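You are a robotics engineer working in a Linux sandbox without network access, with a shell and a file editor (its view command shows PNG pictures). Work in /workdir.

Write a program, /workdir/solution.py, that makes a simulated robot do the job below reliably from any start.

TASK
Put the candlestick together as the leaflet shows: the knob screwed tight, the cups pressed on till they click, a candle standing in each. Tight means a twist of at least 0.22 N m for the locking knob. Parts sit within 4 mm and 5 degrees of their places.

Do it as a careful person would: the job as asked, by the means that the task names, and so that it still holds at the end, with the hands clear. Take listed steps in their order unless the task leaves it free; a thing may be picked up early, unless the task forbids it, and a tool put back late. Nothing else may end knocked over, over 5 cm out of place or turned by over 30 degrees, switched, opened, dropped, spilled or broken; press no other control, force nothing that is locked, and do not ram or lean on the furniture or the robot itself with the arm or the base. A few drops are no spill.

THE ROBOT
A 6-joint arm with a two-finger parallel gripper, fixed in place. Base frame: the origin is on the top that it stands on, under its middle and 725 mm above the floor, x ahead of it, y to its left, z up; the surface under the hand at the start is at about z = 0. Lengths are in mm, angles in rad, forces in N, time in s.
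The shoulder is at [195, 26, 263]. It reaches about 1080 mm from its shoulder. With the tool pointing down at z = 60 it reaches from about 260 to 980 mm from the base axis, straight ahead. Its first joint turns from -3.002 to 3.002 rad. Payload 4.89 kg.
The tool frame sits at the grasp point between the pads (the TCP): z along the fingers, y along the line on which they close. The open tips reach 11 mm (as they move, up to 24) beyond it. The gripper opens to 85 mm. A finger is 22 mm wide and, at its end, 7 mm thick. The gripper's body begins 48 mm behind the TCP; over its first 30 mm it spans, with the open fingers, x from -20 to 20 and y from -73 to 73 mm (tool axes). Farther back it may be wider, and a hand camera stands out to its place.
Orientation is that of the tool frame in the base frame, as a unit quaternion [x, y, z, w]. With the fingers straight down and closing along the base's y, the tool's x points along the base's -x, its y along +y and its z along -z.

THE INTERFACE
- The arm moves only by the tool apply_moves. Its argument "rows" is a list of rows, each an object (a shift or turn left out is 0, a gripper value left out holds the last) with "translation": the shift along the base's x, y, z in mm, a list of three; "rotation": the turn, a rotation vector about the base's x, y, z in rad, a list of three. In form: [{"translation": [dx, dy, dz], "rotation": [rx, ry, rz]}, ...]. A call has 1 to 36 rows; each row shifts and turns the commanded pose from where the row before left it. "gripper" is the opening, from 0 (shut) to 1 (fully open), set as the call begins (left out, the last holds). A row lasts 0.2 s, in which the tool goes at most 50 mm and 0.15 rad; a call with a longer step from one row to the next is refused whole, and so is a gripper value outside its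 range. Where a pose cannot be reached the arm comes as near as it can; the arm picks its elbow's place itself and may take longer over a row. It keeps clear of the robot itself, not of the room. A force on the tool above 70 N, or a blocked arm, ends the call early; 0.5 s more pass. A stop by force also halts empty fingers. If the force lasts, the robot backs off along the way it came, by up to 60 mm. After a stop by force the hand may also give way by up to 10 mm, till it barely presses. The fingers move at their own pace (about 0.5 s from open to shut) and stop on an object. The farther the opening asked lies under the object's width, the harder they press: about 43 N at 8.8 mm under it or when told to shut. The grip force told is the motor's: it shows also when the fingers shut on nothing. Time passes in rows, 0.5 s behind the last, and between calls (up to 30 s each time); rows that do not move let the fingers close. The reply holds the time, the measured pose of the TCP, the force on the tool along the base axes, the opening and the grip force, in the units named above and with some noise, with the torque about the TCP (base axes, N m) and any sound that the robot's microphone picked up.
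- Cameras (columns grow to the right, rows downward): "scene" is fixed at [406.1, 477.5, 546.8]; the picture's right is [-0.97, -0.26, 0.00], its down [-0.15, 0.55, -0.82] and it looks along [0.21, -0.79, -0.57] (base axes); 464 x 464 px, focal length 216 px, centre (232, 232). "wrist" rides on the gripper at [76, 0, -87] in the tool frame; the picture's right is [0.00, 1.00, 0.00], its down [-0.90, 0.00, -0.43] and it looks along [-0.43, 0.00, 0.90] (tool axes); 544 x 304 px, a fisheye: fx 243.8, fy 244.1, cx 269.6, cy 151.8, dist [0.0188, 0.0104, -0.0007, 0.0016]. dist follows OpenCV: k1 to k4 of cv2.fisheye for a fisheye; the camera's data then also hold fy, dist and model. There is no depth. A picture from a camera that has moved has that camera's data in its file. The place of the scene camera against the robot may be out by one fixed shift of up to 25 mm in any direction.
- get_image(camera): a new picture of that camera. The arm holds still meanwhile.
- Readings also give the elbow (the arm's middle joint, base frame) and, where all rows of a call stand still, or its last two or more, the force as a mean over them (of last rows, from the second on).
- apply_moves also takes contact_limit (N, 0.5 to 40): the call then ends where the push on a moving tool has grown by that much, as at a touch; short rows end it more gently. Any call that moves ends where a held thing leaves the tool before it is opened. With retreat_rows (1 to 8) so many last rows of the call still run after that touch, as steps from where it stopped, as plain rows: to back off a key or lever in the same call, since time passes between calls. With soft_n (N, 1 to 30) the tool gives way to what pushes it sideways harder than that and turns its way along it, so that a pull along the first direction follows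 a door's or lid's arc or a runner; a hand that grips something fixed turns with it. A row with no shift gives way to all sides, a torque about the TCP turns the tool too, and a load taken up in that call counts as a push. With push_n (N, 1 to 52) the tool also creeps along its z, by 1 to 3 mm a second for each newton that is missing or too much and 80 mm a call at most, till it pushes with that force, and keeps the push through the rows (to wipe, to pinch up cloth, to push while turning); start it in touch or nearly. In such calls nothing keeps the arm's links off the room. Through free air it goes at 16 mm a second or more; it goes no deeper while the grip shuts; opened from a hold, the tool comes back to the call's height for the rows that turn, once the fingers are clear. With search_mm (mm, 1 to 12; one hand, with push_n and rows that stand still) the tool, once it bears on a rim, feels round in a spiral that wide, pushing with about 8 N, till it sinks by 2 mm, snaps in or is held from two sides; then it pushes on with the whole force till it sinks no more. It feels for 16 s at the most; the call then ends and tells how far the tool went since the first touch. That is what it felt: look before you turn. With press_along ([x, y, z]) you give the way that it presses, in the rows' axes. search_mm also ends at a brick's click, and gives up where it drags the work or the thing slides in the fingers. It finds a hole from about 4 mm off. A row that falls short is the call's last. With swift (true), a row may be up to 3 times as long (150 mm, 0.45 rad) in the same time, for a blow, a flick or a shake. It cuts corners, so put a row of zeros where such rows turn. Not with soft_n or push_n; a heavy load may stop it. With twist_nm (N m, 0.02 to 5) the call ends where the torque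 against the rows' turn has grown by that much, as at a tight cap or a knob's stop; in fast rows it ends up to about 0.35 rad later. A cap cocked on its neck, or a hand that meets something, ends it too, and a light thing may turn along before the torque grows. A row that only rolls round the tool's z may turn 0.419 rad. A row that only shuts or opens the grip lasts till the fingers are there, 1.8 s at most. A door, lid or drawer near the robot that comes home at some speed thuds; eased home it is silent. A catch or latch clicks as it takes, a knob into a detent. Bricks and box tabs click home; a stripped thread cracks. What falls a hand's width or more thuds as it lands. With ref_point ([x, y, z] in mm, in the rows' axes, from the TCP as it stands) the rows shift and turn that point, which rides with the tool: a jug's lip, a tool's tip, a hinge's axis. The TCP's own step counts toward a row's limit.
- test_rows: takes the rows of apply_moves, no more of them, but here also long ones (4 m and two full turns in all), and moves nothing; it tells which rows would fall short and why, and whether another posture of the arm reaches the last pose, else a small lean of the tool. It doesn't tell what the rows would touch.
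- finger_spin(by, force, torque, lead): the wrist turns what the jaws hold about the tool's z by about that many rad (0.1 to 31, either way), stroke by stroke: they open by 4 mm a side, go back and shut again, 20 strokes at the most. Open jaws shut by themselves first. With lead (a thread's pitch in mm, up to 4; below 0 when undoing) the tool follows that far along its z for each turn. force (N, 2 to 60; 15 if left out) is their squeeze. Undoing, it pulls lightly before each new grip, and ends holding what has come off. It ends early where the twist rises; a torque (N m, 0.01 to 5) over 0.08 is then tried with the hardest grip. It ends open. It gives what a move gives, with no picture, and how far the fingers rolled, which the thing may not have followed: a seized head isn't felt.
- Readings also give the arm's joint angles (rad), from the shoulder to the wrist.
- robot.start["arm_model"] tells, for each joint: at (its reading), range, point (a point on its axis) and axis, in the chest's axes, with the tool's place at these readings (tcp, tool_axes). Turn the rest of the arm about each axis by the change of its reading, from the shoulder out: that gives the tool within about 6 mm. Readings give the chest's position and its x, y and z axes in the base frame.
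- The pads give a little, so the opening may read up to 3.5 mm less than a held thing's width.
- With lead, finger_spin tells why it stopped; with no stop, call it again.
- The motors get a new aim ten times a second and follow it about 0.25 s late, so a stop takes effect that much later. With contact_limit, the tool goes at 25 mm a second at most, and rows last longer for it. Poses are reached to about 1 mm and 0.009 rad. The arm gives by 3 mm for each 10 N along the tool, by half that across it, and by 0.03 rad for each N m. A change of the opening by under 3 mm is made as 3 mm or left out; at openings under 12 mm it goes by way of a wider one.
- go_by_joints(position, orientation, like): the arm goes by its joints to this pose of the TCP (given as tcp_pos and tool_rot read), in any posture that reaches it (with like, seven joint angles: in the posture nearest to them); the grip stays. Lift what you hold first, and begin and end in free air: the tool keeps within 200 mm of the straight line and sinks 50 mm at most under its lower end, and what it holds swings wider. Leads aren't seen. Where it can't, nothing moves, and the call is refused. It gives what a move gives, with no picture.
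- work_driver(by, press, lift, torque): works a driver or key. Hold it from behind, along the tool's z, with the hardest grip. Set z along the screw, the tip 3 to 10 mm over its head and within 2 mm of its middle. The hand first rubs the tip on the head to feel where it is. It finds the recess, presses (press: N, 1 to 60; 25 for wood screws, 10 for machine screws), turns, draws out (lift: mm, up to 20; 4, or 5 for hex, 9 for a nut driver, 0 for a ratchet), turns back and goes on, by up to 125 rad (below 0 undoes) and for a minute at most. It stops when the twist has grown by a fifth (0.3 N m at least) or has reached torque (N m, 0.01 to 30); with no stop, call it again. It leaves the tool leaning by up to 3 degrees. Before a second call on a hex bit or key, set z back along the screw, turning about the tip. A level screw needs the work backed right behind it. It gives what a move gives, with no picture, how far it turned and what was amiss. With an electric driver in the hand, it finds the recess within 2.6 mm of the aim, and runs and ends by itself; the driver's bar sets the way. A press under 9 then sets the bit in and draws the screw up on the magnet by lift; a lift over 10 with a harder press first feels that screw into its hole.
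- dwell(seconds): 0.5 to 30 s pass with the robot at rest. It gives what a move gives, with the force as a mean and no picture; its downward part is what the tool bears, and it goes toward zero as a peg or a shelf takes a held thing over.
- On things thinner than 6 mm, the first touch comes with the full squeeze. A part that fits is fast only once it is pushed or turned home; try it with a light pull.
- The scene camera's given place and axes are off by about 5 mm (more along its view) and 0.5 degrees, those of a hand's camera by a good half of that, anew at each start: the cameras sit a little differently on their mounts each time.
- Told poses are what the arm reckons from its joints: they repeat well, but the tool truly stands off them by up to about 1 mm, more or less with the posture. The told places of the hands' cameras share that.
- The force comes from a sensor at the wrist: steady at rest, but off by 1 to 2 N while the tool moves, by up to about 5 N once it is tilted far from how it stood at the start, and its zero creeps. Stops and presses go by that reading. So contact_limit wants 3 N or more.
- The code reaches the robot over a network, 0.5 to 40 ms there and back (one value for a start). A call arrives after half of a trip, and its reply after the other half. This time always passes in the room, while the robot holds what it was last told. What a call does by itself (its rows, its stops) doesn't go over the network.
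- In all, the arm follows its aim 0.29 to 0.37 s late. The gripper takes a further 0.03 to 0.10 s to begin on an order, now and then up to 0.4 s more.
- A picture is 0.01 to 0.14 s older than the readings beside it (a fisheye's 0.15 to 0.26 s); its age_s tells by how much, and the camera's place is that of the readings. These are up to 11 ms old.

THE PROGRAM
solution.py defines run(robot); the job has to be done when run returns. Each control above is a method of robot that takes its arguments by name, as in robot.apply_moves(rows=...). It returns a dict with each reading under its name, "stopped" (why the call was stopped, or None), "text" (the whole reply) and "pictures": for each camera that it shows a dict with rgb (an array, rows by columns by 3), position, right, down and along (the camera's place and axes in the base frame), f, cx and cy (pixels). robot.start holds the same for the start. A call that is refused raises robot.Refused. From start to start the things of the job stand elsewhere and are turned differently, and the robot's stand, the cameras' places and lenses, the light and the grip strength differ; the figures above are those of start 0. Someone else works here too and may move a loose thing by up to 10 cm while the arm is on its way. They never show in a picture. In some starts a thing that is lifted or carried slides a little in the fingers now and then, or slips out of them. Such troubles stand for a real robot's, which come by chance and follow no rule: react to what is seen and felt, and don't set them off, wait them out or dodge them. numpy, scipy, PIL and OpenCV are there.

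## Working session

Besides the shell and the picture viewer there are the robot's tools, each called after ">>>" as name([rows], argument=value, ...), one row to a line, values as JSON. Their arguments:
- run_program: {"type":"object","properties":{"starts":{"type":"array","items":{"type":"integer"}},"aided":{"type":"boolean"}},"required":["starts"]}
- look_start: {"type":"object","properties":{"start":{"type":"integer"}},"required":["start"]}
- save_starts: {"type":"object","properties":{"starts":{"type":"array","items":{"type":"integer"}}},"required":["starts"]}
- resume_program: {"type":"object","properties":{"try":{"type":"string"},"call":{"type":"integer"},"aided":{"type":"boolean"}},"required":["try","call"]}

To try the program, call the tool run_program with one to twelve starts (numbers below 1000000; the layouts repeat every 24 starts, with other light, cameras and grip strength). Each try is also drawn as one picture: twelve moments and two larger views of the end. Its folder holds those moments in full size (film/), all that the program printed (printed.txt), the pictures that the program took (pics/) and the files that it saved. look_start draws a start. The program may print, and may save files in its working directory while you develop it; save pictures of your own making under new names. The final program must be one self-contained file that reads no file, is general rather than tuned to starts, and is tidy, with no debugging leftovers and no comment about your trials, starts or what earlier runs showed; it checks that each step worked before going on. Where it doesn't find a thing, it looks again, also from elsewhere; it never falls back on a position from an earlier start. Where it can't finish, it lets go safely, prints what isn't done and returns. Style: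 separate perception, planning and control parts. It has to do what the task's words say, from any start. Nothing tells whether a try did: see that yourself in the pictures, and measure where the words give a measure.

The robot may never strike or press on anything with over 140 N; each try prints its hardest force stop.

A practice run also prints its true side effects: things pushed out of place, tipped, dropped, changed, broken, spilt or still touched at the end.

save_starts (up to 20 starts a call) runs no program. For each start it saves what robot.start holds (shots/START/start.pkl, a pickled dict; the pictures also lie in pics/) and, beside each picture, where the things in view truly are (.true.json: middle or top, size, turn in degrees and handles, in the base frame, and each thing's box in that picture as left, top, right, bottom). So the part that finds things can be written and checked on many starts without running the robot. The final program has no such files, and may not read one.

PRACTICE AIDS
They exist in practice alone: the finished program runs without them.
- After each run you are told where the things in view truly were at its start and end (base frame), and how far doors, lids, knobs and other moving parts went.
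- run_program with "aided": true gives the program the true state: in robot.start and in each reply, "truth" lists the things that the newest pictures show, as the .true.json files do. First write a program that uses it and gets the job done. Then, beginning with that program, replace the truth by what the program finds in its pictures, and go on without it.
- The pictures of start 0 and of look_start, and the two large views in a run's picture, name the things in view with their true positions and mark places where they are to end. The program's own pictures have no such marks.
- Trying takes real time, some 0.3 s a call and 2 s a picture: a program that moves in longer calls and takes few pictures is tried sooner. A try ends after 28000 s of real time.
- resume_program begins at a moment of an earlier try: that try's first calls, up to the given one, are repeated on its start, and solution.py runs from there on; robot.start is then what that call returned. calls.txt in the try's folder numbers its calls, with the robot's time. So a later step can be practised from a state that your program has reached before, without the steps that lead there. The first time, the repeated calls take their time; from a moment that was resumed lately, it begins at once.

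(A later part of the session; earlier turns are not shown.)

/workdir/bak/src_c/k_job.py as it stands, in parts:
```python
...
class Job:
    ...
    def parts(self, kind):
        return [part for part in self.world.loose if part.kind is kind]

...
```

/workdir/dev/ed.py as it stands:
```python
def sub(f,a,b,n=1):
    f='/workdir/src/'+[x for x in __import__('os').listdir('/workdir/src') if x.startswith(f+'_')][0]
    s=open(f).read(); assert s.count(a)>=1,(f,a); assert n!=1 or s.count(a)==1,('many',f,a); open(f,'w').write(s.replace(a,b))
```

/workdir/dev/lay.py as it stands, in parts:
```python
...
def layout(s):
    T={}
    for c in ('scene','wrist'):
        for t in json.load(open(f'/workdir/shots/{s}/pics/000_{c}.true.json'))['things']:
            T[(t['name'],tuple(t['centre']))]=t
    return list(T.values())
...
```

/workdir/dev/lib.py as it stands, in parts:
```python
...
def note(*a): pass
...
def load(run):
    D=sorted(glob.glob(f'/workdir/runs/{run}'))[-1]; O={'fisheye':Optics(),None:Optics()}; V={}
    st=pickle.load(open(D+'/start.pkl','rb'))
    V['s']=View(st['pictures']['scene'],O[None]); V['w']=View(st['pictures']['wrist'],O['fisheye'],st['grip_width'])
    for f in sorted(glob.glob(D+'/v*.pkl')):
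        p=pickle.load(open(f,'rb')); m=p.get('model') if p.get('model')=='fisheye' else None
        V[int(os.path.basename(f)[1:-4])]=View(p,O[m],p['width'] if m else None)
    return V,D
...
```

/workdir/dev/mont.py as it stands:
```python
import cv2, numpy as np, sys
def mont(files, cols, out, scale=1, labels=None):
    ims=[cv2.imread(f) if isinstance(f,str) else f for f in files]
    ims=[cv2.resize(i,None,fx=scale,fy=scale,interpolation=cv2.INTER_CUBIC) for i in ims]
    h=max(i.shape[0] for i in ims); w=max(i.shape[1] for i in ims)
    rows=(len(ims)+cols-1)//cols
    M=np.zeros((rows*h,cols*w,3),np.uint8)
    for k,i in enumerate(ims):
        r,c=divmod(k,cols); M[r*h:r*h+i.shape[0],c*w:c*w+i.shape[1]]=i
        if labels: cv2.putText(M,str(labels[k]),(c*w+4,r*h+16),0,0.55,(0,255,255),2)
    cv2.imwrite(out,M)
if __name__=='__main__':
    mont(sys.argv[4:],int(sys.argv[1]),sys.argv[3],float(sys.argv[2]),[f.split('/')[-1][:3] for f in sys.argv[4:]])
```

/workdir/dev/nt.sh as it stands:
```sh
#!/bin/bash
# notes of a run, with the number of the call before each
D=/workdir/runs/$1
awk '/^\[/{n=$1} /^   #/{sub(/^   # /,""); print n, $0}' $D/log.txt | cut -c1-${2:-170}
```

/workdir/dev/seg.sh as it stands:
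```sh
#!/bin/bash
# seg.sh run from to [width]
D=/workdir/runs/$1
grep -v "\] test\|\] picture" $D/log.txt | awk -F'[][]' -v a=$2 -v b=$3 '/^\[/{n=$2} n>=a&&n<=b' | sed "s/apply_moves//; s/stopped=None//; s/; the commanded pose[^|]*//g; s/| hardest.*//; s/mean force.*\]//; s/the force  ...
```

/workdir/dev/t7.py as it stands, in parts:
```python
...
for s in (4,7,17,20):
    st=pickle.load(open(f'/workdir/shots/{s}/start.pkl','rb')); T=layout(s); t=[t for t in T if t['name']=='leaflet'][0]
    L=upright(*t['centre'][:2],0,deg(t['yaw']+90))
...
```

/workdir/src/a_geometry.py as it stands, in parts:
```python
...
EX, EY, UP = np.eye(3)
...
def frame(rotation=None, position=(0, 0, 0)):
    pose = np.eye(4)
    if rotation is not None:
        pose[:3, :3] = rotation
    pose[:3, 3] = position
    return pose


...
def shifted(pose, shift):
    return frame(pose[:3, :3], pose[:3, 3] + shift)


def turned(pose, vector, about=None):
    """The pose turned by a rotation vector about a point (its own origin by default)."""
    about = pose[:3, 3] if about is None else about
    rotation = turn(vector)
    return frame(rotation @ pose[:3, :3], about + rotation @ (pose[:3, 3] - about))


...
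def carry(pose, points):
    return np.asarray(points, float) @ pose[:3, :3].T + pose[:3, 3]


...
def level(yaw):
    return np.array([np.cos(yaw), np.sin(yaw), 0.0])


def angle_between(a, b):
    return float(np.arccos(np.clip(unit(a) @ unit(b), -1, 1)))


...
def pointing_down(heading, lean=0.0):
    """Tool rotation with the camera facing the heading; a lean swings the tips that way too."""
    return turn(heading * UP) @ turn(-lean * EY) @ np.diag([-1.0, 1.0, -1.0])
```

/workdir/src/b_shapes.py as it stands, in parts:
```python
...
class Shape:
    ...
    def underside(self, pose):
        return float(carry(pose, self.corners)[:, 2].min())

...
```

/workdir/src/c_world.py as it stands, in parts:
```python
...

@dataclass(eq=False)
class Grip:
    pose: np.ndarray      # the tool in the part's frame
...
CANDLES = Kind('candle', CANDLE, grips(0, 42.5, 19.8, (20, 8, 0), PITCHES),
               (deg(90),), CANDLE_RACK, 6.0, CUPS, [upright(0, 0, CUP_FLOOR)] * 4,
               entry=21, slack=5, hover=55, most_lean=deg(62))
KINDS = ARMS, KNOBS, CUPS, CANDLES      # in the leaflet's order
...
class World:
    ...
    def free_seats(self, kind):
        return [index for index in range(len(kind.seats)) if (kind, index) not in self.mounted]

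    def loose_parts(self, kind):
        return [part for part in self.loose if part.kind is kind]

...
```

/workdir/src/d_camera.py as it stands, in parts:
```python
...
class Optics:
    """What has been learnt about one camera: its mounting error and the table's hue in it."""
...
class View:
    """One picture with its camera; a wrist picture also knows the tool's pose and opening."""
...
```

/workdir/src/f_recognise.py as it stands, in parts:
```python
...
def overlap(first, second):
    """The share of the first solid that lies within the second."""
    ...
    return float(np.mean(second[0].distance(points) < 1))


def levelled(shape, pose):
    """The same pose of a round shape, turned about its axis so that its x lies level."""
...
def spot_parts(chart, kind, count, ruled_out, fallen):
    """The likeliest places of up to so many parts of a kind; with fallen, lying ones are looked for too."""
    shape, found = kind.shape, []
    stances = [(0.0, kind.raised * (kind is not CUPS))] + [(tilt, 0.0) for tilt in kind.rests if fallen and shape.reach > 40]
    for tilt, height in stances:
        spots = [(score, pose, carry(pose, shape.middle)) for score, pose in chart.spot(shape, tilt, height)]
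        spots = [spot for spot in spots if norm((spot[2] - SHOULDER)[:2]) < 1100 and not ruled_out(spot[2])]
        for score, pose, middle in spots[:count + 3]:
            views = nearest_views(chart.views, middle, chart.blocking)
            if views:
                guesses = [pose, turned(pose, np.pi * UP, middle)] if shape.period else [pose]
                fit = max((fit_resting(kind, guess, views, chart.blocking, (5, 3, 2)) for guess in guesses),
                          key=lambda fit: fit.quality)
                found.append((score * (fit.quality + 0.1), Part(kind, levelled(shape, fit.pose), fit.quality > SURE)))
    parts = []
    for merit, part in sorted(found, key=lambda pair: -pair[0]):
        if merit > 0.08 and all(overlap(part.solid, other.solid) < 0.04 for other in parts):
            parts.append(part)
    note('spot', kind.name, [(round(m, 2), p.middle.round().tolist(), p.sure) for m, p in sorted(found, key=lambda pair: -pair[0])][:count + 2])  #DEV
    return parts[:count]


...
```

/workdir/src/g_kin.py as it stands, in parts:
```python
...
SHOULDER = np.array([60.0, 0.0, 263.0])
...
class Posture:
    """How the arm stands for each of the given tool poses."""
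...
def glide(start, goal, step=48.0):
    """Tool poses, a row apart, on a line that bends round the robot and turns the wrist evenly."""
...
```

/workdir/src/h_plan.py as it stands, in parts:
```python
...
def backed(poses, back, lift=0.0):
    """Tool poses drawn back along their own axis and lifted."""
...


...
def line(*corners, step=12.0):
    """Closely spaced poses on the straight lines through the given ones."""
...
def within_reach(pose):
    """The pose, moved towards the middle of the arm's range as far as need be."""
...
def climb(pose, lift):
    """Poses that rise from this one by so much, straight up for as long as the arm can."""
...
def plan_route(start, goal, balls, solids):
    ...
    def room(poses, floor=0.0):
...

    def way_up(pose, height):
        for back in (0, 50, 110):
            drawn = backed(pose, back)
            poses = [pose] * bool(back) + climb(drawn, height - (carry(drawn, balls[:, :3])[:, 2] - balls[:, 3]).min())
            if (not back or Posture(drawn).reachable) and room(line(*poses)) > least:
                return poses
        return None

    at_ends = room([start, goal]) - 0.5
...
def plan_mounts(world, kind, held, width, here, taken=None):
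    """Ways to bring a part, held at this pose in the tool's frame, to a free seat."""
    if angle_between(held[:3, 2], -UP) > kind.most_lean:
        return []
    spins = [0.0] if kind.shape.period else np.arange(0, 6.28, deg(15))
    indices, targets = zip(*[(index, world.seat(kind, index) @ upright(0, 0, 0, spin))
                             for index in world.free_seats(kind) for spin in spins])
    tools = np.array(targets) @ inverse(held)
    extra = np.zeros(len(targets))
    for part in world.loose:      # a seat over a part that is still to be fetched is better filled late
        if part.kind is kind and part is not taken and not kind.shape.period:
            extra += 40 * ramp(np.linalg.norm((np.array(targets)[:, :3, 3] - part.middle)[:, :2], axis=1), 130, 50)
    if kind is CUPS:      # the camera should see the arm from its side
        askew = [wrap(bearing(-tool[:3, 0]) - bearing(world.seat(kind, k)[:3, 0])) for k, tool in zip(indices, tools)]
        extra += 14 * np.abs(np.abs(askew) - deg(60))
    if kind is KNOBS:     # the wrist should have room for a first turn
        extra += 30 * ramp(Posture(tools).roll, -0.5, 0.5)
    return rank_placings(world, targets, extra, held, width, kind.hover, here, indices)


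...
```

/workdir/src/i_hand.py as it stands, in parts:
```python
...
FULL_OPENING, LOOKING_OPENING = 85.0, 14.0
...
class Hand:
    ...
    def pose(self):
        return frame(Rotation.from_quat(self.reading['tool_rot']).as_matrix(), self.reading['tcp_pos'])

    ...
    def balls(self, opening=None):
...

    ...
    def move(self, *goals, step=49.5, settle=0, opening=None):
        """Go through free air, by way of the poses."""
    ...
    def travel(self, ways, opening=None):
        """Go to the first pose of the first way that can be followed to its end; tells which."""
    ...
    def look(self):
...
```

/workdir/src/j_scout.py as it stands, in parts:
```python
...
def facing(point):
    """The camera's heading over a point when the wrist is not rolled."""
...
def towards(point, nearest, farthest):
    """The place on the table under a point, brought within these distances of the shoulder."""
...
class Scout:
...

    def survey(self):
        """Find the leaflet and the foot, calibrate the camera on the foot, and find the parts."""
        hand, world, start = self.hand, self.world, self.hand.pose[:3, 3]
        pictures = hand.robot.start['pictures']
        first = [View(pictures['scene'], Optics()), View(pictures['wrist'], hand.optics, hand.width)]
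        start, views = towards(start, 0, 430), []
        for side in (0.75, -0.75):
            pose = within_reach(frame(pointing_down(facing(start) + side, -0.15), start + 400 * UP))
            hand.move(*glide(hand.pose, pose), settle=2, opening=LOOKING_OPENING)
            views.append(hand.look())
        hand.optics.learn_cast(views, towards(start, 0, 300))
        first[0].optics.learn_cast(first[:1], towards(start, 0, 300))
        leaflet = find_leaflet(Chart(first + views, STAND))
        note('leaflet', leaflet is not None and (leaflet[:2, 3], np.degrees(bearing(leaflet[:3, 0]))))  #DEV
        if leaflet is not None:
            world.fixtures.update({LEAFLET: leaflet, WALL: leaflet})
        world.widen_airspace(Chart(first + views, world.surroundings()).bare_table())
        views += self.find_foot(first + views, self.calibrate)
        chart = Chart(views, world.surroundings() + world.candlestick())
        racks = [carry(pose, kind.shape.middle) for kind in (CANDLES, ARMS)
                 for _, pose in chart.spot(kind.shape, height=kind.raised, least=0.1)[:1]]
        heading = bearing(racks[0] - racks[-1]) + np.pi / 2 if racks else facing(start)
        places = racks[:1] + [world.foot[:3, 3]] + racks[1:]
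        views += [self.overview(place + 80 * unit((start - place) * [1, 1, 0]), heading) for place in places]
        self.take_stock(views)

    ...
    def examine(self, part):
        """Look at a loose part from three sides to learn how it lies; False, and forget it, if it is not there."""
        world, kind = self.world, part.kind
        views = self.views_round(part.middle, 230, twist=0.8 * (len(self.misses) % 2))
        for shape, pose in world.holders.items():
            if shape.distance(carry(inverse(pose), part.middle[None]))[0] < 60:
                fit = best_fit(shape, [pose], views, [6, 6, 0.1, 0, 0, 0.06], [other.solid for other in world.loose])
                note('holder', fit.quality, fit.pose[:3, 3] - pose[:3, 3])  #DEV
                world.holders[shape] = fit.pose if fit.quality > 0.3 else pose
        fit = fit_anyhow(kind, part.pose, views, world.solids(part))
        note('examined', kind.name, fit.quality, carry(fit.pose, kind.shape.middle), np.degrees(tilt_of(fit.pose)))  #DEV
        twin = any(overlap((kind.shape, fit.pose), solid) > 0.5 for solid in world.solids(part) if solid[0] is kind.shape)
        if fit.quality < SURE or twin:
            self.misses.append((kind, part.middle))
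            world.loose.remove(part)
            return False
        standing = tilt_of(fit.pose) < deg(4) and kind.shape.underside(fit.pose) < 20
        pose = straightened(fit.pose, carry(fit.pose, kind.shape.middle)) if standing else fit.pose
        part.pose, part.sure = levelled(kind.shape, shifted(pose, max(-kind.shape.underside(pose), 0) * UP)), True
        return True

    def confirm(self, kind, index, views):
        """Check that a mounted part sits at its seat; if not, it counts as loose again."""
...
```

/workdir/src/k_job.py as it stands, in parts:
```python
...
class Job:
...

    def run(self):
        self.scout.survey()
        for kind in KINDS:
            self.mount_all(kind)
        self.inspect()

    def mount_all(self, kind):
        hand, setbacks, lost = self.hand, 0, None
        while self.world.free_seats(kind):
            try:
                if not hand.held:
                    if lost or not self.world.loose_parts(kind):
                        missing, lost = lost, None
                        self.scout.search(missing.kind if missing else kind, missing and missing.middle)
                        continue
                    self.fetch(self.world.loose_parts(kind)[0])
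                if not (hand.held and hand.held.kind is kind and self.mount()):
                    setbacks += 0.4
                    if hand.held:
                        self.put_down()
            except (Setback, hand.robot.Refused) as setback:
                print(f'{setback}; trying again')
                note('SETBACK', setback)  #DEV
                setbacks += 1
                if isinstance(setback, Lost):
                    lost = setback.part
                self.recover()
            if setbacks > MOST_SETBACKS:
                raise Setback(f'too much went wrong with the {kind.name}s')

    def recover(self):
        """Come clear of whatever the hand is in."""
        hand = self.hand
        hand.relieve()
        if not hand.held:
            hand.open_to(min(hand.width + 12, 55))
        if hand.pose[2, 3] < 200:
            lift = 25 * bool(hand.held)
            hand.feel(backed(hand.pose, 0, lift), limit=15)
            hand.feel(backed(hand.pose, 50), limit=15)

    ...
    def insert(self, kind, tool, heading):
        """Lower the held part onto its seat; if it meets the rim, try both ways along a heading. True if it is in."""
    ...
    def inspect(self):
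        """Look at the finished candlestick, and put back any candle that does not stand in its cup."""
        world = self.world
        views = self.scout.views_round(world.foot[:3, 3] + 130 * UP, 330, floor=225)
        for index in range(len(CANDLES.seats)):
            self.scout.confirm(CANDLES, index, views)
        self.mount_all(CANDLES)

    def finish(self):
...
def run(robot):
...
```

```bash
cd /workdir; dev/seg.sh 020_start142 196 216 200; dev/nt.sh 020_start137 140 | grep -n -B6 -A8 SETBACK
```

```text
[196] t=481.0  5 {} p=[653.7, -17.6, 209.8] q=[-0.257, 0.354] F=[-0.9, 0.3, 0.5] M=[-0.02, -0.11, -0.01] w=44.8 g=0.1  
[198] t=487.7  19 {gripper: 0.52} p=[125.5, -288.3, 108.5] q=[-1.707, 0.073] F=[-1.2, -0.3, 0.6] M=[0.06, -0.17, -0.06] w=44.8 g=0.1  
   # pick cup (0 10 -20 None 26.90) 17 0.72 [1.1 -0.0 0.2] [117.8 -261.4 17.3]
[200] t=492.0  14 {contact_limit: 7} p=[120.7, -265.2, 42.7] q=[-1.721, 0.262] F=[-1.2, -0.3, 0.7] M=[0.07, -0.17, -0.06] w=44.8 g=0.1  
   # at grip [0.7 0.5 0.1]
[201] t=493.7  3 {gripper: 0.17} p=[120.7, -265.2, 42.7] q=[-1.721, 0.262] F=[-1.2, -0.1, 0.8] M=[0.03, -0.16, -0.05] w=26.8 g=35.1  
[202] t=495.5  4 {} p=[124.4, -278.9, 88.5] q=[-1.705, 0.117] F=[-1.1, -0.3, 0.2] M=[0.07, -0.15, -0.07] w=14.8 g=0.0 stopped=stopped in row 4: the held thing left the tool
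   # SETBACK the cup slipped out of the fingers
[203] t=497.0  2 {gripper: 0.31} p=[124.2, -278.6, 88.0] q=[-1.705, 0.119] F=[-1.1, -0.2, -0.3] M=[0.08, -0.15, -0.07] w=26.8 g=0.1  
[204] t=498.1  1 {contact_limit: 15} p=[124.2, -278.6, 88.0] q=[-1.705, 0.117] F=[-1.0, -0.1, -0.2] M=[0.06, -0.14, -0.07] w=26.8 g=0.1  
[205] t=501.0  10 {contact_limit: 15} p=[129.3, -294.9, 135.4] q=[-1.684, 0.016] F=[-1.2, -0.3, -0.3] M=[0.1, -0.16, -0.08] w=26.8 g=0.0  
[207] t=503.8  7 {gripper: 0.16} p=[133.2, -307.6, 310.7] q=[-1.73, -0.267] F=[-1.1, -0.9, 0.3] M=[0.16, -0.16, -0.07] w=13.6 g=0.1  
[210] t=506.7  7 {gripper: 0.16} p=[126.9, -311.3, 310.1] q=[-1.637, -0.269] F=[-0.7, 0.3, 1.1] M=[-0.04, -0.1, -0.01] w=13.6 g=0.0  
[213] t=509.8  8 {gripper: 0.16} p=[346.0, -399.4, 310.9] q=[-1.119, 0.147] F=[-0.6, -0.5, 0.2] M=[0.1, -0.07, -0.03] w=13.6 g=0.1  
[216] t=513.5  11 {gripper: 0.16} p=[604.7, -127.3, 311.5] q=[-0.375, 0.304] F=[-0.3, -0.2, 0.8] M=[0.07, -0.07, 0.0] w=13.6 g=0.1  
   # spot candle ((0.74 (310.00 -392.00 54.00) True) (0.57 (358.00 -405.00 54.00) True) (0.56 (110.00 -280.00 54.00) False) (0.56 (262.00 -378.00 54.00) True) (0.53 (213.00 -365.00 54.00) True))
   # spot cup ((0.49 (111.00 -281.00 18.00) False) (0.38 (203.00 -362.00 18.00) False))
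81-[153] no way 34 False
82-[153] no way 35 False
83-[153] no way 36 False
84-[153] no way 37 False
85-[153] no way 38 False
86-[153] no way 39 False
87:[153] SETBACK there is no free way for the arm
88-[158] held cup 0.81 [-0.8 0.1 0.4] [-0.0 -0.2 0.0]
89-[158] carrier 1 0.77 [0.1 0.6 -0.9] [-0.1 -0.5 -0.3]
90-[160] insert cup 8.19 [-0.0 0.0] [0.5 0.0 -0.1]
91-[161] pushed 0.69 [0.3 0.4] [0.4 1.1 2.9]
92-[168] pick cup (0 10 0 None 26.90) 7 0.82 [0.9 -0.5 0.8] [75.4 -531.6 16.9]
93-[169] at grip [0.4 -0.4 -0.0]
94-[174] held cup 0.87 [-0.7 0.0 0.3] [-0.0 -0.2 -0.0]
95-[174] carrier 3 0.81 [0.2 0.6 -1.4] [0.2 -0.8 -1.8]
96-[176] insert cup 0.78 [-0.0 -0.1] [0.5 -0.2 2.7]
97-[182] pick cup (0 10 0 None 26.90) 3 0.80 [-0.2 1.5 0.0] [416.1 -589.9 17.6]
98-[183] at grip [0.1 0.2 -0.3]
99:[184] SETBACK the grip on the cup is 14 mm wide
100-[196] holder 0.97 [3.7 -5.5 -0.2]
101-[196] examined cup 0.68 [496.7 -558.9 16.3] 2.77
102-[199] pick cup (0 10 0 None 26.90) 1 0.80 [0.1 0.2 0.1] [496.7 -558.9 17.6]
103-[200] at grip [-0.6 -0.3 0.2]
104-[205] held cup 0.78 [-0.4 0.1 -0.3] [-0.0 -0.1 -0.0]
105-[205] carrier 0 0.84 [0.3 0.7 -0.7] [-0.2 -0.5 -0.1]
106-[207] insert cup 2.15 [0.1 0.0] [-0.2 -0.6 1.8]
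107-[213] pick cup (0 10 0 None 26.90) 8 0.79 [0.6 0.7 0.3] [111.0 -742.7 17.4]
```

View /workdir/runs/020_start142/film.png

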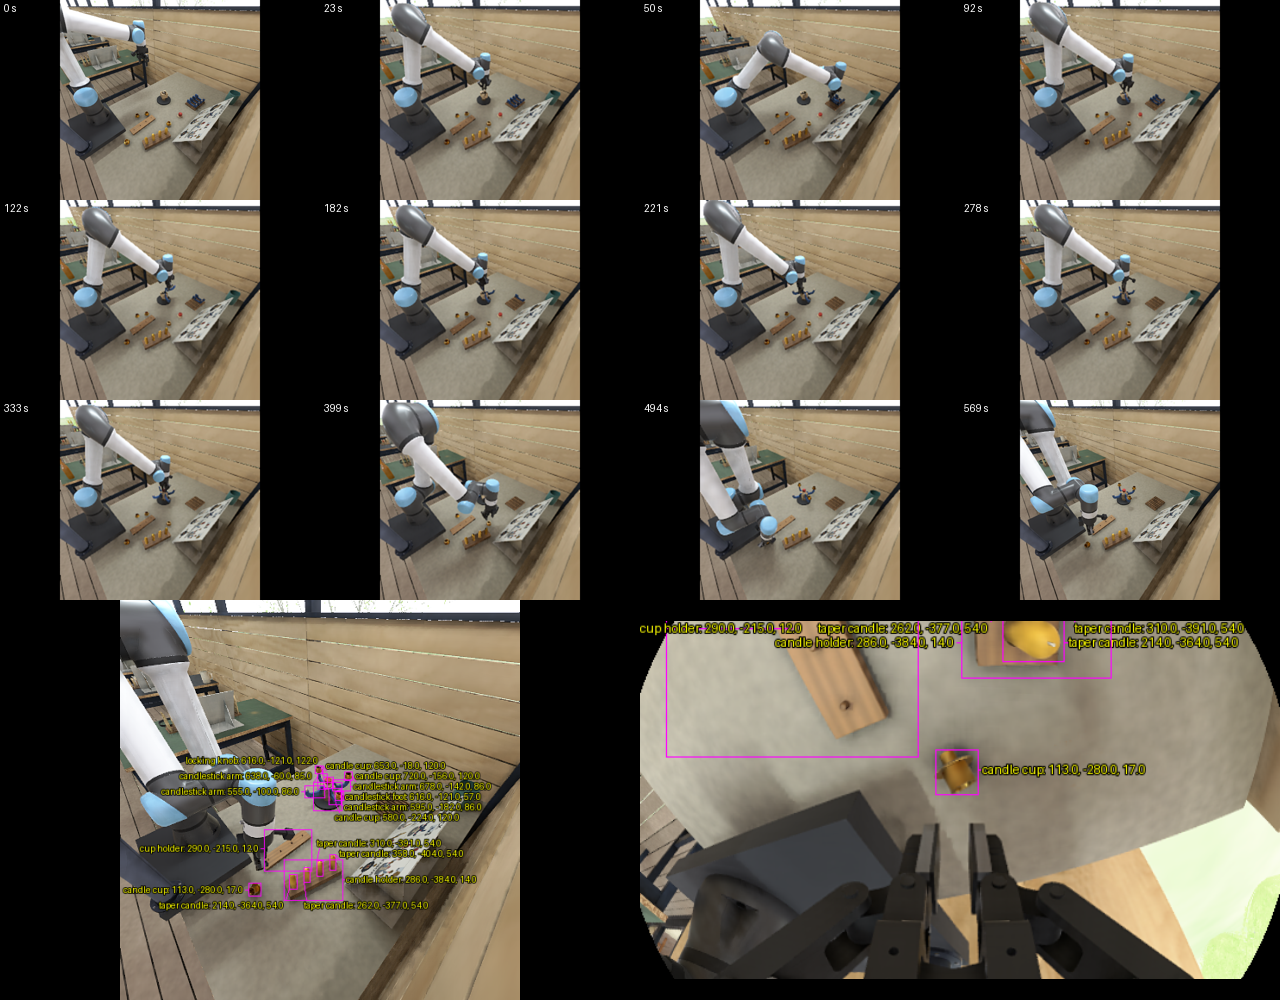

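```bash
cd /workdir; dev/seg.sh 020_start137 146 158 200 | grep -v "no way"; grep -n "^\[15[23]\]" runs/020_start137/log.txt | cut -c1-260;  dev/nt.sh 020_start137 240 | grep "spot\|foot\|leaflet"; dev/seg.sh 020_start137 181 186 200; python3 - <<'E'
import pickle,glob,os
for f in sorted(glob.glob('/workdir/shots/*/start.pkl'),key=lambda f:int(f.split('/')[-2])):
    s=pickle.load(open(f,'rb')); print(f.split('/')[-2],s['tcp_pos'],s['joint angles'][:2],end=' | ')
E
```

```text
[146] t=368.9  2 {gripper: 0.59} p=[220.2, -398.9, 138.2] q=[-1.506, 0.143] F=[-0.1, -0.3, -0.2] M=[0.03, 0.0, 0.01] w=51.1 g=0.1  
[147] t=370.8  5 {} p=[220.2, -399.4, 208.4] q=[-1.506, -0.005] F=[0.5, 0.0, -0.6] M=[-0.02, 0.08, -0.02] w=51.1 g=0.0  
[149] t=375.9  8 {gripper: 0.52} p=[255.7, -521.3, 109.7] q=[-1.384, 0.482] F=[-0.1, -0.2, -0.9] M=[0.03, 0.03, 0.0] w=45.4 g=0.0  
   # pick cup (0 10 10 None 26.90) 18 0.77 [0.8 0.3 0.5] [241.5 -517.9 17.1]
[151] t=380.1  14 {contact_limit: 7} p=[245.0, -519.2, 43.3] q=[-1.403, 0.602] F=[-0.3, -0.2, -0.5] M=[0.02, -0.01, 0.0] w=45.4 g=0.0  
   # at grip [0.5 -1.0 1.3]
[152] t=381.9  3 {gripper: 0.17} p=[245.0, -519.2, 43.2] q=[-1.403, 0.602] F=[0.1, -0.6, -0.3] M=[0.09, 0.0, 0.0] w=26.6 g=41.4  
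[153] t=383.6  4 {} p=[251.3, -520.4, 90.1] q=[-1.393, 0.513] F=[-0.4, -0.5, -1.7] M=[0.07, 0.0, -0.03] w=26.6 g=42.3  
   # SETBACK there is no free way for the arm
[154] t=390.8  5 {contact_limit: 15} p=[251.1, -520.0, 114.9] q=[-1.393, 0.468] F=[0.2, -0.3, -1.2] M=[0.05, 0.06, -0.02] w=26.6 g=41.7  
[155] t=393.9  11 {contact_limit: 15} p=[260.7, -522.2, 164.3] q=[-1.377, 0.396] F=[-0.5, -0.7, -1.5] M=[0.1, -0.02, -0.01] w=26.6 g=42.1  
[157] t=397.2  10 {} p=[216.1, -291.8, 197.5] q=[-1.389, -0.169] F=[-0.3, -0.5, -1.2] M=[0.08, -0.03, 0.01] w=26.6 g=42.0  
   # held cup 0.81 [-0.8 0.1 0.4] [-0.0 -0.2 0.0]
   # carrier 1 0.77 [0.1 0.6 -0.9] [-0.1 -0.5 -0.3]
198:[152] t=381.9 apply_moves 3 {'gripper': 0.1752941176470588} p=[245.0, -519.2, 43.2] R=[0.988, -0.129, -0.087, -0.011] q=[-1.403, 0.602] F=[0.1, -0.6, -0.3] M=[0.09, 0.0, 0.0] w=26.6 g=41.4 stopped=None mean force: [-0.05, -0.19, -0.4]
199:[153] t=383.6 apply_moves 4 {} p=[251.3, -520.4, 90.1] R=[0.988, -0.129, -0.087, -0.011] q=[-1.393, 0.513] F=[-0.4, -0.5, -1.7] M=[0.07, 0.0, -0.03] w=26.6 g=42.3 stopped=None 
[4] leaflet ([552.9 -278.8] 5.73)
[13] foot [220.0 -395.0 0.0] 0.95 [220.2 -399.8 -0.3] [-1.9 2.1 6.7]
[22] spot arm ((0.51 (265.00 -234.00 40.00) True) (0.43 (288.00 -200.00 40.00) True) (0.37 (313.00 -166.00 40.00) True) (0.33 (337.00 -132.00 40.00) True) (0.15 (273.00 -142.00 40.00) False) (0.13 (248.00 -180.00 40.00) False))
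[22] spot candle ((0.49 (328.00 -612.00 54.00) True) (0.43 (309.00 -710.00 54.00) True) (0.42 (318.00 -661.00 54.00) True) (0.41 (299.00 -758.00 54.00) True) (0.18 (405.00 -576.00 54.00) False) (0.18 (241.00 -517.00 54.00) False))
[22] spot knob ((0.81 (39.00 -461.00 19.00) True))
[22] spot cup ((0.74 (242.00 -518.00 17.00) True) (0.63 (75.00 -532.00 17.00) True) (0.54 (111.00 -743.00 17.00) True) (0.53 (416.00 -590.00 18.00) True))
[181] t=444.2  8 {gripper: 0.52} p=[416.1, -589.3, 110.3] q=[-1.223, 0.677] F=[0.2, -0.2, -0.2] M=[0.05, 0.03, 0.02] w=44.3 g=0.2  
   # pick cup (0 10 0 None 26.90) 3 0.80 [-0.2 1.5 0.0] [416.1 -589.9 17.6]
[183] t=449.0  14 {contact_limit: 7} p=[416.0, -588.3, 40.1] q=[-1.223, 0.785] F=[0.1, 0.1, -0.2] M=[-0.01, 0.02, 0.01] w=44.3 g=0.0  
   # at grip [0.1 0.2 -0.3]
[184] t=450.7  3 {gripper: 0.17} p=[416.0, -588.2, 40.0] q=[-1.223, 0.787] F=[0.3, 0.1, -0.4] M=[-0.02, 0.05, 0.01] w=14.4 g=0.0  
   # SETBACK the grip on the cup is 14 mm wide
[185] t=452.2  2 {gripper: 0.31} p=[416.0, -588.2, 39.9] q=[-1.223, 0.787] F=[-0.1, 0.0, -0.2] M=[-0.01, -0.01, 0.01] w=26.3 g=0.0  
[186] t=453.3  1 {contact_limit: 15} p=[416.0, -588.2, 40.0] q=[-1.223, 0.787] F=[0.4, -0.1, -0.4] M=[0.01, 0.08, 0.01] w=26.3 g=0.0  
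0 [282.7, -442.7, 318.0] [-1.379, 0.016] | 1 [351.4, -270.0, 320.4] [-1.093, -0.241] | 2 [398.3, -222.1, 324.9] [-0.92, -0.225] | 3 [218.3, -497.2, 271.0] [-1.522, 0.122] | 4 [413.4, -158.3, 260.5] [-0.775, -0.206] | 5 [163.2, -555.0, 364.5] [-1.628, 0.152] | 6 [474.9, -38.0, 328.3] [-0.419, -0.194] | 7 [600.5, -203.4, 339.8] [-0.593, 0.194] | 8 [549.2, -144.9, 323.8] [-0.553, 0.047] | 9 [580.8, 62.4, 319.2] [-0.14, 0.084] | 10 [445.6, -136.4, 344.6] [-0.674, -0.225] | 11 [461.0, 31.0, 285.9] [-0.262, -0.195] | 12 [449.4, -245.0, 275.4] [-0.857, -0.03] | 13 [513.5, -279.3, 322.3] [-0.806, 0.099] | 14 [85.9, -453.1, 307.7] [-1.813, -0.08] | 15 [435.0, -51.8, 301.4] [-0.499, -0.278] | 16 [387.7, -199.6, 326.8] [-0.904, -0.284] | 17 [410.8, -470.9, 332.1] [-1.161, 0.222] | 18 [474.7, -232.5, 320.3] [-0.796, -0.037] | 19 [335.6, -304.2, 312.9] [-1.168, -0.197] | 20 [299.1, -536.4, 355.2] [-1.382, 0.209] | 21 [-34.2, -559.9, 284.9] [-1.974, 0.215] | 22 [221.9, -454.4, 362.6] [-1.511, -0.047] | 23 [471.3, -303.8, 316.2] [-0.902, 0.054] | 
```

>>> save_starts(starts=[141,142,137])

```text
shots/141: start.pkl, pics/000_scene.true.json, pics/000_wrist.true.json
shots/142: start.pkl, pics/000_scene.true.json, pics/000_wrist.true.json
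shots/137: start.pkl, pics/000_scene.true.json, pics/000_wrist.true.json
```

```bash
cd /workdir; cat dev/lay.py; python3 - <<'E'
import sys; sys.path.insert(0,'dev')
from lay import layout
import pickle
for s in (21,141,22,142,17,137):
    st=pickle.load(open(f'shots/{s}/start.pkl','rb'))
    print(s,st['tcp_pos'],[(t['name'][-6:],[round(c) for c in t['centre'][:2]]) for t in layout(s) if 'foot' in t['name'] or 'leaf' in t['name'] or 'holder' in t['name'] or 'knob' in t['name']])
E
```

```text
import json,pickle,numpy as np
def layout(s):
    T={}
    for c in ('scene','wrist'):
        for t in json.load(open(f'/workdir/shots/{s}/pics/000_{c}.true.json'))['things']:
            T[(t['name'],tuple(t['centre']))]=t
    return list(T.values())
if __name__=='__main__':
  for s in range(24):
    T=layout(s); st=pickle.load(open(f'shots/{s}/start.pkl','rb'))
    g=lambda n:[t for t in T if n in t['name']]
    f=lambda L:' '.join(f"({t['centre'][0]:.0f},{t['centre'][1]:.0f})"+(f"T{t['tilt']}" if t['tilt']>3 else '') for t in L)
    m=lambda L:(f"{len(L)}@({np.mean([t['centre'][0] for t in L]):.0f},{np.mean([t['centre'][1] for t in L]):.0f})y{L[0]['yaw']:.0f}" if L else '-')
    print(s,'tcp',[round(x) for x in st['tcp_pos']],'F',f(g('foot')),'A',m(g(' arm')),'C',m(g('taper')),'K',f(g('knob')),'cups',f(g('cup')),'cam',np.round(st['pictures']['scene']['position']).astype(int).tolist(), {t['name'] for t in T}-{'candlestick foot','candlestick arm','taper candle','candle cup','locking knob'} or '')
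21 [-34.2, -559.9, 284.9] [('k foot', [347, -346]), ('g knob', [207, -196]), ('holder', [174, -589])]
141 [-93.6, -770.1, 263.5] [('k foot', [347, -346]), ('g knob', [207, -196]), ('holder', [174, -589])]
22 [221.9, -454.4, 362.6] [('k foot', [617, -121]), ('g knob', [577, -363]), ('holder', [286, -384]), ('holder', [290, -215])]
142 [556.5, 87.8, 336.8] [('k foot', [617, -121]), ('g knob', [577, -363])]
17 [410.8, -470.9, 332.1] [('k foot', [220, -399]), ('g knob', [40, -459]), ('eaflet', [544, -281]), ('holder', [314, -685])]
137 [197.5, -446.5, 284.8] [('k foot', [220, -399]), ('g knob', [40, -459]), ('holder', [215, -660]), ('holder', [314, -685])]
```

>>> save_starts(starts=[480,481,482,483,484,485,486,487,488,489,490,491,492,493,494,495,496,497,498,499])

```text
shots/480: start.pkl, pics/000_scene.true.json, pics/000_wrist.true.json
shots/481: start.pkl, pics/000_scene.true.json, pics/000_wrist.true.json
shots/482: start.pkl, pics/000_scene.true.json, pics/000_wrist.true.json
shots/483: start.pkl, pics/000_scene.true.json, pics/000_wrist.true.json
shots/484: start.pkl, pics/000_scene.true.json, pics/000_wrist.true.json
shots/485: start.pkl, pics/000_scene.true.json, pics/000_wrist.true.json
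shots/486: start.pkl, pics/000_scene.true.json, pics/000_wrist.true.json
shots/487: start.pkl, pics/000_scene.true.json, pics/000_wrist.true.json
shots/488: start.pkl, pics/000_scene.true.json, pics/000_wrist.true.json
shots/489: start.pkl, pics/000_scene.true.json, pics/000_wrist.true.json
shots/490: start.pkl, pics/000_scene.true.json, pics/000_wrist.true.json
shots/491: start.pkl, pics/000_scene.true.json, pics/000_wrist.true.json
shots/492: start.pkl, pics/000_scene.true.json, pics/000_wrist.true.json
shots/493: start.pkl, pics/000_scene.true.json, pics/000_wrist.true.json
shots/494: start.pkl, pics/000_scene.true.json, pics/000_wrist.true.json
shots/495: start.pkl, pics/000_scene.true.json, pics/000_wrist.true.json
shots/496: start.pkl, pics/000_scene.true.json, pics/000_wrist.true.json
shots/497: start.pkl, pics/000_scene.true.json, pics/000_wrist.true.json
shots/498: start.pkl, pics/000_scene.true.json, pics/000_wrist.true.json
shots/499: start.pkl, pics/000_scene.true.json, pics/000_wrist.true.json
```

>>> save_starts(starts=[500,501,502,503,504,505,506,507,508,509,510,511,512,513,514,515,516,517,518,519])

```text
shots/500: start.pkl, pics/000_scene.true.json, pics/000_wrist.true.json
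shots/501: start.pkl, pics/000_scene.true.json, pics/000_wrist.true.json
shots/502: start.pkl, pics/000_scene.true.json, pics/000_wrist.true.json
shots/503: start.pkl, pics/000_scene.true.json, pics/000_wrist.true.json
shots/504: start.pkl, pics/000_scene.true.json, pics/000_wrist.true.json
shots/505: start.pkl, pics/000_scene.true.json, pics/000_wrist.true.json
shots/506: start.pkl, pics/000_scene.true.json, pics/000_wrist.true.json
shots/507: start.pkl, pics/000_scene.true.json, pics/000_wrist.true.json
shots/508: start.pkl, pics/000_scene.true.json, pics/000_wrist.true.json
shots/509: start.pkl, pics/000_scene.true.json, pics/000_wrist.true.json
shots/510: start.pkl, pics/000_scene.true.json, pics/000_wrist.true.json
shots/511: start.pkl, pics/000_scene.true.json, pics/000_wrist.true.json
shots/512: start.pkl, pics/000_scene.true.json, pics/000_wrist.true.json
shots/513: start.pkl, pics/000_scene.true.json, pics/000_wrist.true.json
shots/514: start.pkl, pics/000_scene.true.json, pics/000_wrist.true.json
shots/515: start.pkl, pics/000_scene.true.json, pics/000_wrist.true.json
shots/516: start.pkl, pics/000_scene.true.json, pics/000_wrist.true.json
shots/517: start.pkl, pics/000_scene.true.json, pics/000_wrist.true.json
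shots/518: start.pkl, pics/000_scene.true.json, pics/000_wrist.true.json
shots/519: start.pkl, pics/000_scene.true.json, pics/000_wrist.true.json
```

>>> save_starts(starts=[520,521,522,523,524,525,526,527,549,573,597,621,542,566,590,533,557,531,545,548])

```text
shots/520: start.pkl, pics/000_scene.true.json, pics/000_wrist.true.json
shots/521: start.pkl, pics/000_scene.true.json, pics/000_wrist.true.json
shots/522: start.pkl, pics/000_scene.true.json, pics/000_wrist.true.json
shots/523: start.pkl, pics/000_scene.true.json, pics/000_wrist.true.json
shots/524: start.pkl, pics/000_scene.true.json, pics/000_wrist.true.json
shots/525: start.pkl, pics/000_scene.true.json, pics/000_wrist.true.json
shots/526: start.pkl, pics/000_scene.true.json, pics/000_wrist.true.json
shots/527: start.pkl, pics/000_scene.true.json, pics/000_wrist.true.json
shots/549: start.pkl, pics/000_scene.true.json, pics/000_wrist.true.json
shots/573: start.pkl, pics/000_scene.true.json, pics/000_wrist.true.json
shots/597: start.pkl, pics/000_scene.true.json, pics/000_wrist.true.json
shots/621: start.pkl, pics/000_scene.true.json, pics/000_wrist.true.json
shots/542: start.pkl, pics/000_scene.true.json, pics/000_wrist.true.json
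shots/566: start.pkl, pics/000_scene.true.json, pics/000_wrist.true.json
shots/590: start.pkl, pics/000_scene.true.json, pics/000_wrist.true.json
shots/533: start.pkl, pics/000_scene.true.json, pics/000_wrist.true.json
shots/557: start.pkl, pics/000_scene.true.json, pics/000_wrist.true.json
shots/531: start.pkl, pics/000_scene.true.json, pics/000_wrist.true.json
shots/545: start.pkl, pics/000_scene.true.json, pics/000_wrist.true.json
shots/548: start.pkl, pics/000_scene.true.json, pics/000_wrist.true.json
```

```bash
cd /workdir/dev; python3 - <<'E'
from lib import *
S=sorted(map(int,os.listdir('/workdir/shots')),key=lambda s:(s%24,s))
last=None
for s in S:
    st=pickle.load(open(f'/workdir/shots/{s}/start.pkl','rb'))
    if s%24!=last: 
        T=layout(s%24); f=[t for t in T if 'foot' in t['name']]
        print('\nL',s%24,'foot',np.round(f[0]['centre'][:2]) if f else None,end=': '); last=s%24
    p=frame(Rotation.from_quat(st['tool_rot']).as_matrix(),st['tcp_pos'])
    print(f"{s}:{np.round(st['tcp_pos']).astype(int).tolist()} q{st['joint angles'][0]:.2f} c{np.round(st['pictures']['scene']['position']).astype(int).tolist()}".replace(', ',','),end='  ')
E
```

```text
L 0 foot [ 384. -146.]: 0:[283,-443,318] q-1.38 c[406,478,547]  480:[411,133,322] q-0.00 c[407,-482,702]  504:[493,42,323] q-0.22 c[234,-630,547]  
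L 1 foot [ 267. -587.]: 1:[351,-270,320] q-1.09 c[393,-643,696]  481:[432,-228,292] q-0.86 c[61,-644,697]  505:[623,102,330] q-0.06 c[60,-643,697]  
L 2 foot [ 530. -298.]: 2:[398,-222,325] q-0.92 c[68,-492,542]  482:[446,-431,330] q-1.07 c[69,-496,542]  506:[187,-534,306] q-1.58 c[399,-630,702]  
L 3 foot [ 361. -387.]: 3:[218,-497,271] q-1.52 c[395,-497,535]  483:[393,-290,296] q-1.02 c[60,-499,696]  507:[523,-327,353] q-0.85 c[69,-498,542]  531:[173,-424,322] q-1.62 c[394,-641,697]  
L 4 foot [ 290. -300.]: 4:[413,-158,260] q-0.78 c[61,-638,540]  484:[152,-533,272] q-1.65 c[397,-639,697]  508:[392,-298,259] q-1.04 c[60,-638,539]  
L 5 foot [ 292. -449.]: 5:[163,-555,364] q-1.63 c[396,-645,695]  485:[-241,-737,446] q-2.13 c[386,-644,699]  509:[401,-352,330] q-1.08 c[404,-647,695]  533:[-26,-560,263] q-1.96 c[54,-642,696]  557:[322,-361,283] q-1.25 c[59,-644,697]  
L 6 foot [599. 138.]: 6:[475,-38,328] q-0.42 c[232,630,706]  486:[481,10,324] q-0.30 c[233,486,702]  510:[350,330,321] q0.54 c[233,631,546]  
L 7 foot [ 327. -365.]: 7:[600,-203,340] q-0.59 c[66,-640,541]  487:[-138,-763,314] q-2.00 c[392,-645,696]  511:[24,-457,277] q-1.95 c[395,-499,695]  
L 8 foot [ 606. -289.]: 8:[549,-145,324] q-0.55 c[399,475,550]  488:[595,192,364] q0.11 c[67,-636,705]  512:[432,-33,329] q-0.45 c[405,-631,702]  
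L 9 foot [525. -45.]: 9:[581,62,319] q-0.14 c[404,-632,701]  489:[309,-563,270] q-1.38 c[401,477,547]  513:[305,-436,283] q-1.33 c[400,475,550]  
L 10 foot [ 310. -170.]: 10:[446,-136,345] q-0.67 c[232,-480,547]  490:[438,-365,274] q-1.03 c[231,484,702]  514:[313,-436,284] q-1.31 c[401,-632,541]  
L 11 foot [ 550. -272.]: 11:[461,31,286] q-0.26 c[69,-639,705]  491:[334,-343,286] q-1.21 c[405,-633,700]  515:[479,-122,287] q-0.59 c[227,-637,699]  
L 12 foot [ 197. -582.]: 12:[449,-245,275] q-0.86 c[222,-640,697]  492:[620,79,330] q-0.10 c[399,-638,697]  516:[222,-405,321] q-1.50 c[387,-643,539]  
L 13 foot [533.  -2.]: 13:[514,-279,322] q-0.81 c[222,477,706]  493:[630,-26,266] q-0.28 c[64,-639,701]  517:[420,155,324] q0.06 c[65,-636,703]  
L 14 foot [ 150. -425.]: 14:[86,-453,308] q-1.81 c[388,-639,539]  494:[-46,-558,296] q-2.00 c[218,-652,695]  518:[390,-372,265] q-1.12 c[65,-501,539]  542:[9,-510,282] q-1.93 c[384,-496,540]  566:[425,-228,259] q-0.87 c[65,-499,539]  590:[144,-503,323] q-1.67 c[388,-641,539]  
L 15 foot [ 554. -349.]: 15:[435,-52,301] q-0.50 c[227,-634,700]  495:[624,-63,322] q-0.35 c[61,-636,701]  519:[131,-482,263] q-1.70 c[395,-646,695]  
L 16 foot [ 312. -255.]: 16:[388,-200,327] q-0.90 c[61,-492,698]  496:[504,-304,263] q-0.85 c[63,-638,541]  520:[362,-328,365] q-1.13 c[63,-500,698]  
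L 17 foot [ 220. -399.]: 17:[411,-471,332] q-1.16 c[67,-496,540]  137:[198,-446,285] q-1.56 c[398,-644,695]  497:[155,-529,366] q-1.65 c[391,-494,696]  521:[-131,-765,309] q-1.99 c[386,-497,539]  545:[-8,-625,343] q-1.89 c[389,-497,697]  
L 18 foot [ 521. -259.]: 18:[475,-232,320] q-0.80 c[404,-635,699]  498:[222,-499,282] q-1.51 c[399,-502,695]  522:[474,-437,345] q-1.04 c[402,479,704]  
L 19 foot [ 532. -257.]: 19:[336,-304,313] q-1.17 c[402,-633,700]  499:[623,-157,334] q-0.50 c[227,-632,702]  523:[175,-456,352] q-1.61 c[398,-636,698]  
L 20 foot [605. -97.]: 20:[299,-536,355] q-1.38 c[400,-495,695]  500:[606,-2,332] q-0.25 c[404,-630,703]  524:[384,-311,314] q-1.07 c[404,-643,696]  548:[445,-95,313] q-0.59 c[232,-638,700]  
L 21 foot [ 347. -346.]: 21:[-34,-560,285] q-1.97 c[58,-500,696]  141:[-94,-770,264] q-1.94 c[391,-496,696]  501:[138,-421,353] q-1.71 c[229,-644,696]  525:[13,-583,328] q-1.88 c[61,-640,699]  549:[460,-78,275] q-0.53 c[65,-495,699]  573:[489,-335,274] q-0.91 c[228,-641,698]  597:[502,-186,328] q-0.68 c[70,-494,543]  621:[252,-421,282] q-1.44 c[63,-496,538]  
L 22 foot [ 617. -121.]: 22:[222,-454,363] q-1.51 c[402,-631,702]  142:[556,88,337] q-0.09 c[64,-635,704]  502:[459,-343,348] q-0.97 c[235,-639,701]  526:[592,213,305] q0.14 c[231,-486,700]  
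L 23 foot [ 265. -399.]: 23:[471,-304,316] q-0.90 c[65,-503,699]  503:[345,-473,309] q-1.27 c[67,-647,540]  527:[596,-179,302] q-0.56 c[64,-642,700]  
```

```bash
cd /workdir; python3 - <<'E'
import sys; sys.path.insert(0,'dev')
from ed import sub
# world
sub('c','''@dataclass(eq=False)
class Kind:''','''@dataclass(eq=False, repr=False)
class Kind:''')
sub('c','''    def loose_parts(self, kind):''','''    def due(self):
        """The kind of part that is to be mounted next."""
        return next((kind for kind in KINDS if self.free_seats(kind)), None)

    def loose_parts(self, kind):''')
sub('h','''    if angle_between(held[:3, 2], -UP) > kind.most_lean:
        return []''','''    if kind is not world.due() or angle_between(held[:3, 2], -UP) > kind.most_lean:
        return []''')
sub('h','''        for back in (0, 50, 110):
            drawn = backed(pose, back)
            poses = [pose] * bool(back) + climb(drawn, height - (carry(drawn, balls[:, :3])[:, 2] - balls[:, 3]).min())
            if (not back or Posture(drawn).reachable) and room(line(*poses)) > least:
                return poses
        return None
''','''        back = -pose[:3, 2]
        for dodge in [0 * back, 50 * back, 110 * back] + [30 * level(k * np.pi / 3) for k in range(6)]:
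            drawn = shifted(pose, dodge)
            lowest = (carry(drawn, balls[:, :3])[:, 2] - balls[:, 3]).min()
            poses = [pose] * int(dodge.any()) + climb(drawn, height - lowest)
            if (not dodge.any() or Posture(drawn).reachable) and room(line(*poses)) > least:
                return poses
        return None
''')
# spotting: measured parts first
sub('f','''    for merit, part in sorted(found, key=lambda pair: -pair[0]):
        if merit''','''    for merit, part in sorted(found, key=lambda pair: (not pair[1].sure, -pair[0])):
        if merit''')
sub('j','''        part.pose, part.sure = levelled(kind.shape, shifted(pose, max(-kind.shape.underside(pose), 0) * UP)), True
        return True
''','''        part.pose, part.sure = levelled(kind.shape, shifted(pose, max(-kind.shape.underside(pose), 0) * UP)), True
        world.loose = [other for other in world.loose if other.sure or overlap(other.solid, part.solid) < 0.05]
        return True
''')
sub('j','''    def survey(self):
        """Find the leaflet and the foot, calibrate the camera on the foot, and find the parts."""
        hand, world, start = self.hand, self.world, self.hand.pose[:3, 3]
        pictures = hand.robot.start['pictures']
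        first = [View(pictures['scene'], Optics()), View(pictures['wrist'], hand.optics, hand.width)]
        start, views = towards(start, 0, 430), []
        for side in (0.75, -0.75):
            pose = within_reach(frame(pointing_down(facing(start) + side, -0.15), start + 400 * UP))
            hand.move(*glide(hand.pose, pose), settle=2, opening=LOOKING_OPENING)
            views.append(hand.look())
''','''    def take_off(self):
        """Rise over all that may stand on the table and swing to the front; gives a place on the table there."""
        pose = self.hand.pose
        swing = float(Posture(pose).swing)
        angle, lift = np.clip(swing, -1.45, -0.3) - swing, max(330 - pose[2, 3], 0)
        self.hand.move(*[shifted(turned(pose, share * angle * UP, SHOULDER), min(3 * share, 1) * lift * UP)
                         for share in np.linspace(0, 1, 7)[1:]], opening=LOOKING_OPENING)
        return towards(self.hand.pose[:3, 3], 400, 430)

    def survey(self):
        """Find the leaflet and the foot, calibrate the camera on the foot, and find the parts."""
        hand, world, given = self.hand, self.world, self.hand.robot.start
        first = [View(given['pictures']['scene'], Optics()),
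                 View(given['pictures']['wrist'], hand.optics, given['grip_width'])]
        start, views = self.take_off(), []
        for side in (0.75, -0.75):
            rotation = pointing_down(facing(start) + side, -0.15)
            hand.travel([[within_reach(frame(rotation, start + height * UP))] for height in (400, 330, 470)])
            views.append(hand.look())
''')
sub('k','''    def run(self):
        self.scout.survey()
        for kind in KINDS:
            self.mount_all(kind)
        self.inspect()
''','''    def run(self):
        self.persist(self.scout.survey)
        for kind in KINDS:
            self.mount_all(kind)
        self.persist(self.inspect)
        self.mount_all(CANDLES)

    def persist(self, step):
        """Take a step, with up to two more tries after a setback."""
        for _ in range(2):
            try:
                return step()
            except (Setback, self.hand.robot.Refused) as setback:
                self.recover(setback)
        return step()
''')
sub('k','''                print(f'{setback}; trying again')
                note('SETBACK', setback)  #DEV
                setbacks += 1
                if isinstance(setback, Lost):
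                    lost = setback.part
                self.recover()
''','''                setbacks += 1
                if isinstance(setback, Lost):
                    lost = setback.part
                self.recover(setback)
''')
sub('k','''    def recover(self):
        """Come clear of whatever the hand is in."""
        hand = self.hand
''','''    def recover(self, setback):
        """Come clear of whatever the hand is in."""
        hand = self.hand
        print(f'Trying again: {setback}.')
        note('SETBACK', setback)  #DEV
''')
sub('k','''        """Look at the finished candlestick, and put back any candle that does not stand in its cup."""''','''        """Look at the finished candlestick; a candle that does not stand in its cup counts as loose again."""''')
sub('k','''            self.scout.confirm(CANDLES, index, views)
        self.mount_all(CANDLES)
''','''            if (CANDLES, index) in world.mounted:
                self.scout.confirm(CANDLES, index, views)
''')
E
sed -n '/def mount_all/,/def fetch/p' src/k_job.py
```

```text
    def mount_all(self, kind):
        hand, setbacks, lost = self.hand, 0, None
        while self.world.free_seats(kind):
            try:
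                if not hand.held:
                    if lost or not self.world.loose_parts(kind):
                        missing, lost = lost, None
                        self.scout.search(missing.kind if missing else kind, missing and missing.middle)
                        continue
                    self.fetch(self.world.loose_parts(kind)[0])
                if not (hand.held and hand.held.kind is kind and self.mount()):
                    setbacks += 0.4
                    if hand.held:
                        self.put_down()
            except (Setback, hand.robot.Refused) as setback:
                setbacks += 1
                if isinstance(setback, Lost):
                    lost = setback.part
                self.recover(setback)
            if setbacks > MOST_SETBACKS:
                raise Setback(f'too much went wrong with the {kind.name}s')

    def recover(self, setback):
        """Come clear of whatever the hand is in."""
        hand = self.hand
        print(f'Trying again: {setback}.')
        note('SETBACK', setback)  #DEV
        hand.relieve()
        if not hand.held:
            hand.open_to(min(hand.width + 12, 55))
        if hand.pose[2, 3] < 200:
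            lift = 25 * bool(hand.held)
            hand.feel(backed(hand.pose, 0, lift), limit=15)
            hand.feel(backed(hand.pose, 50), limit=15)

    def fetch(self, part):
```

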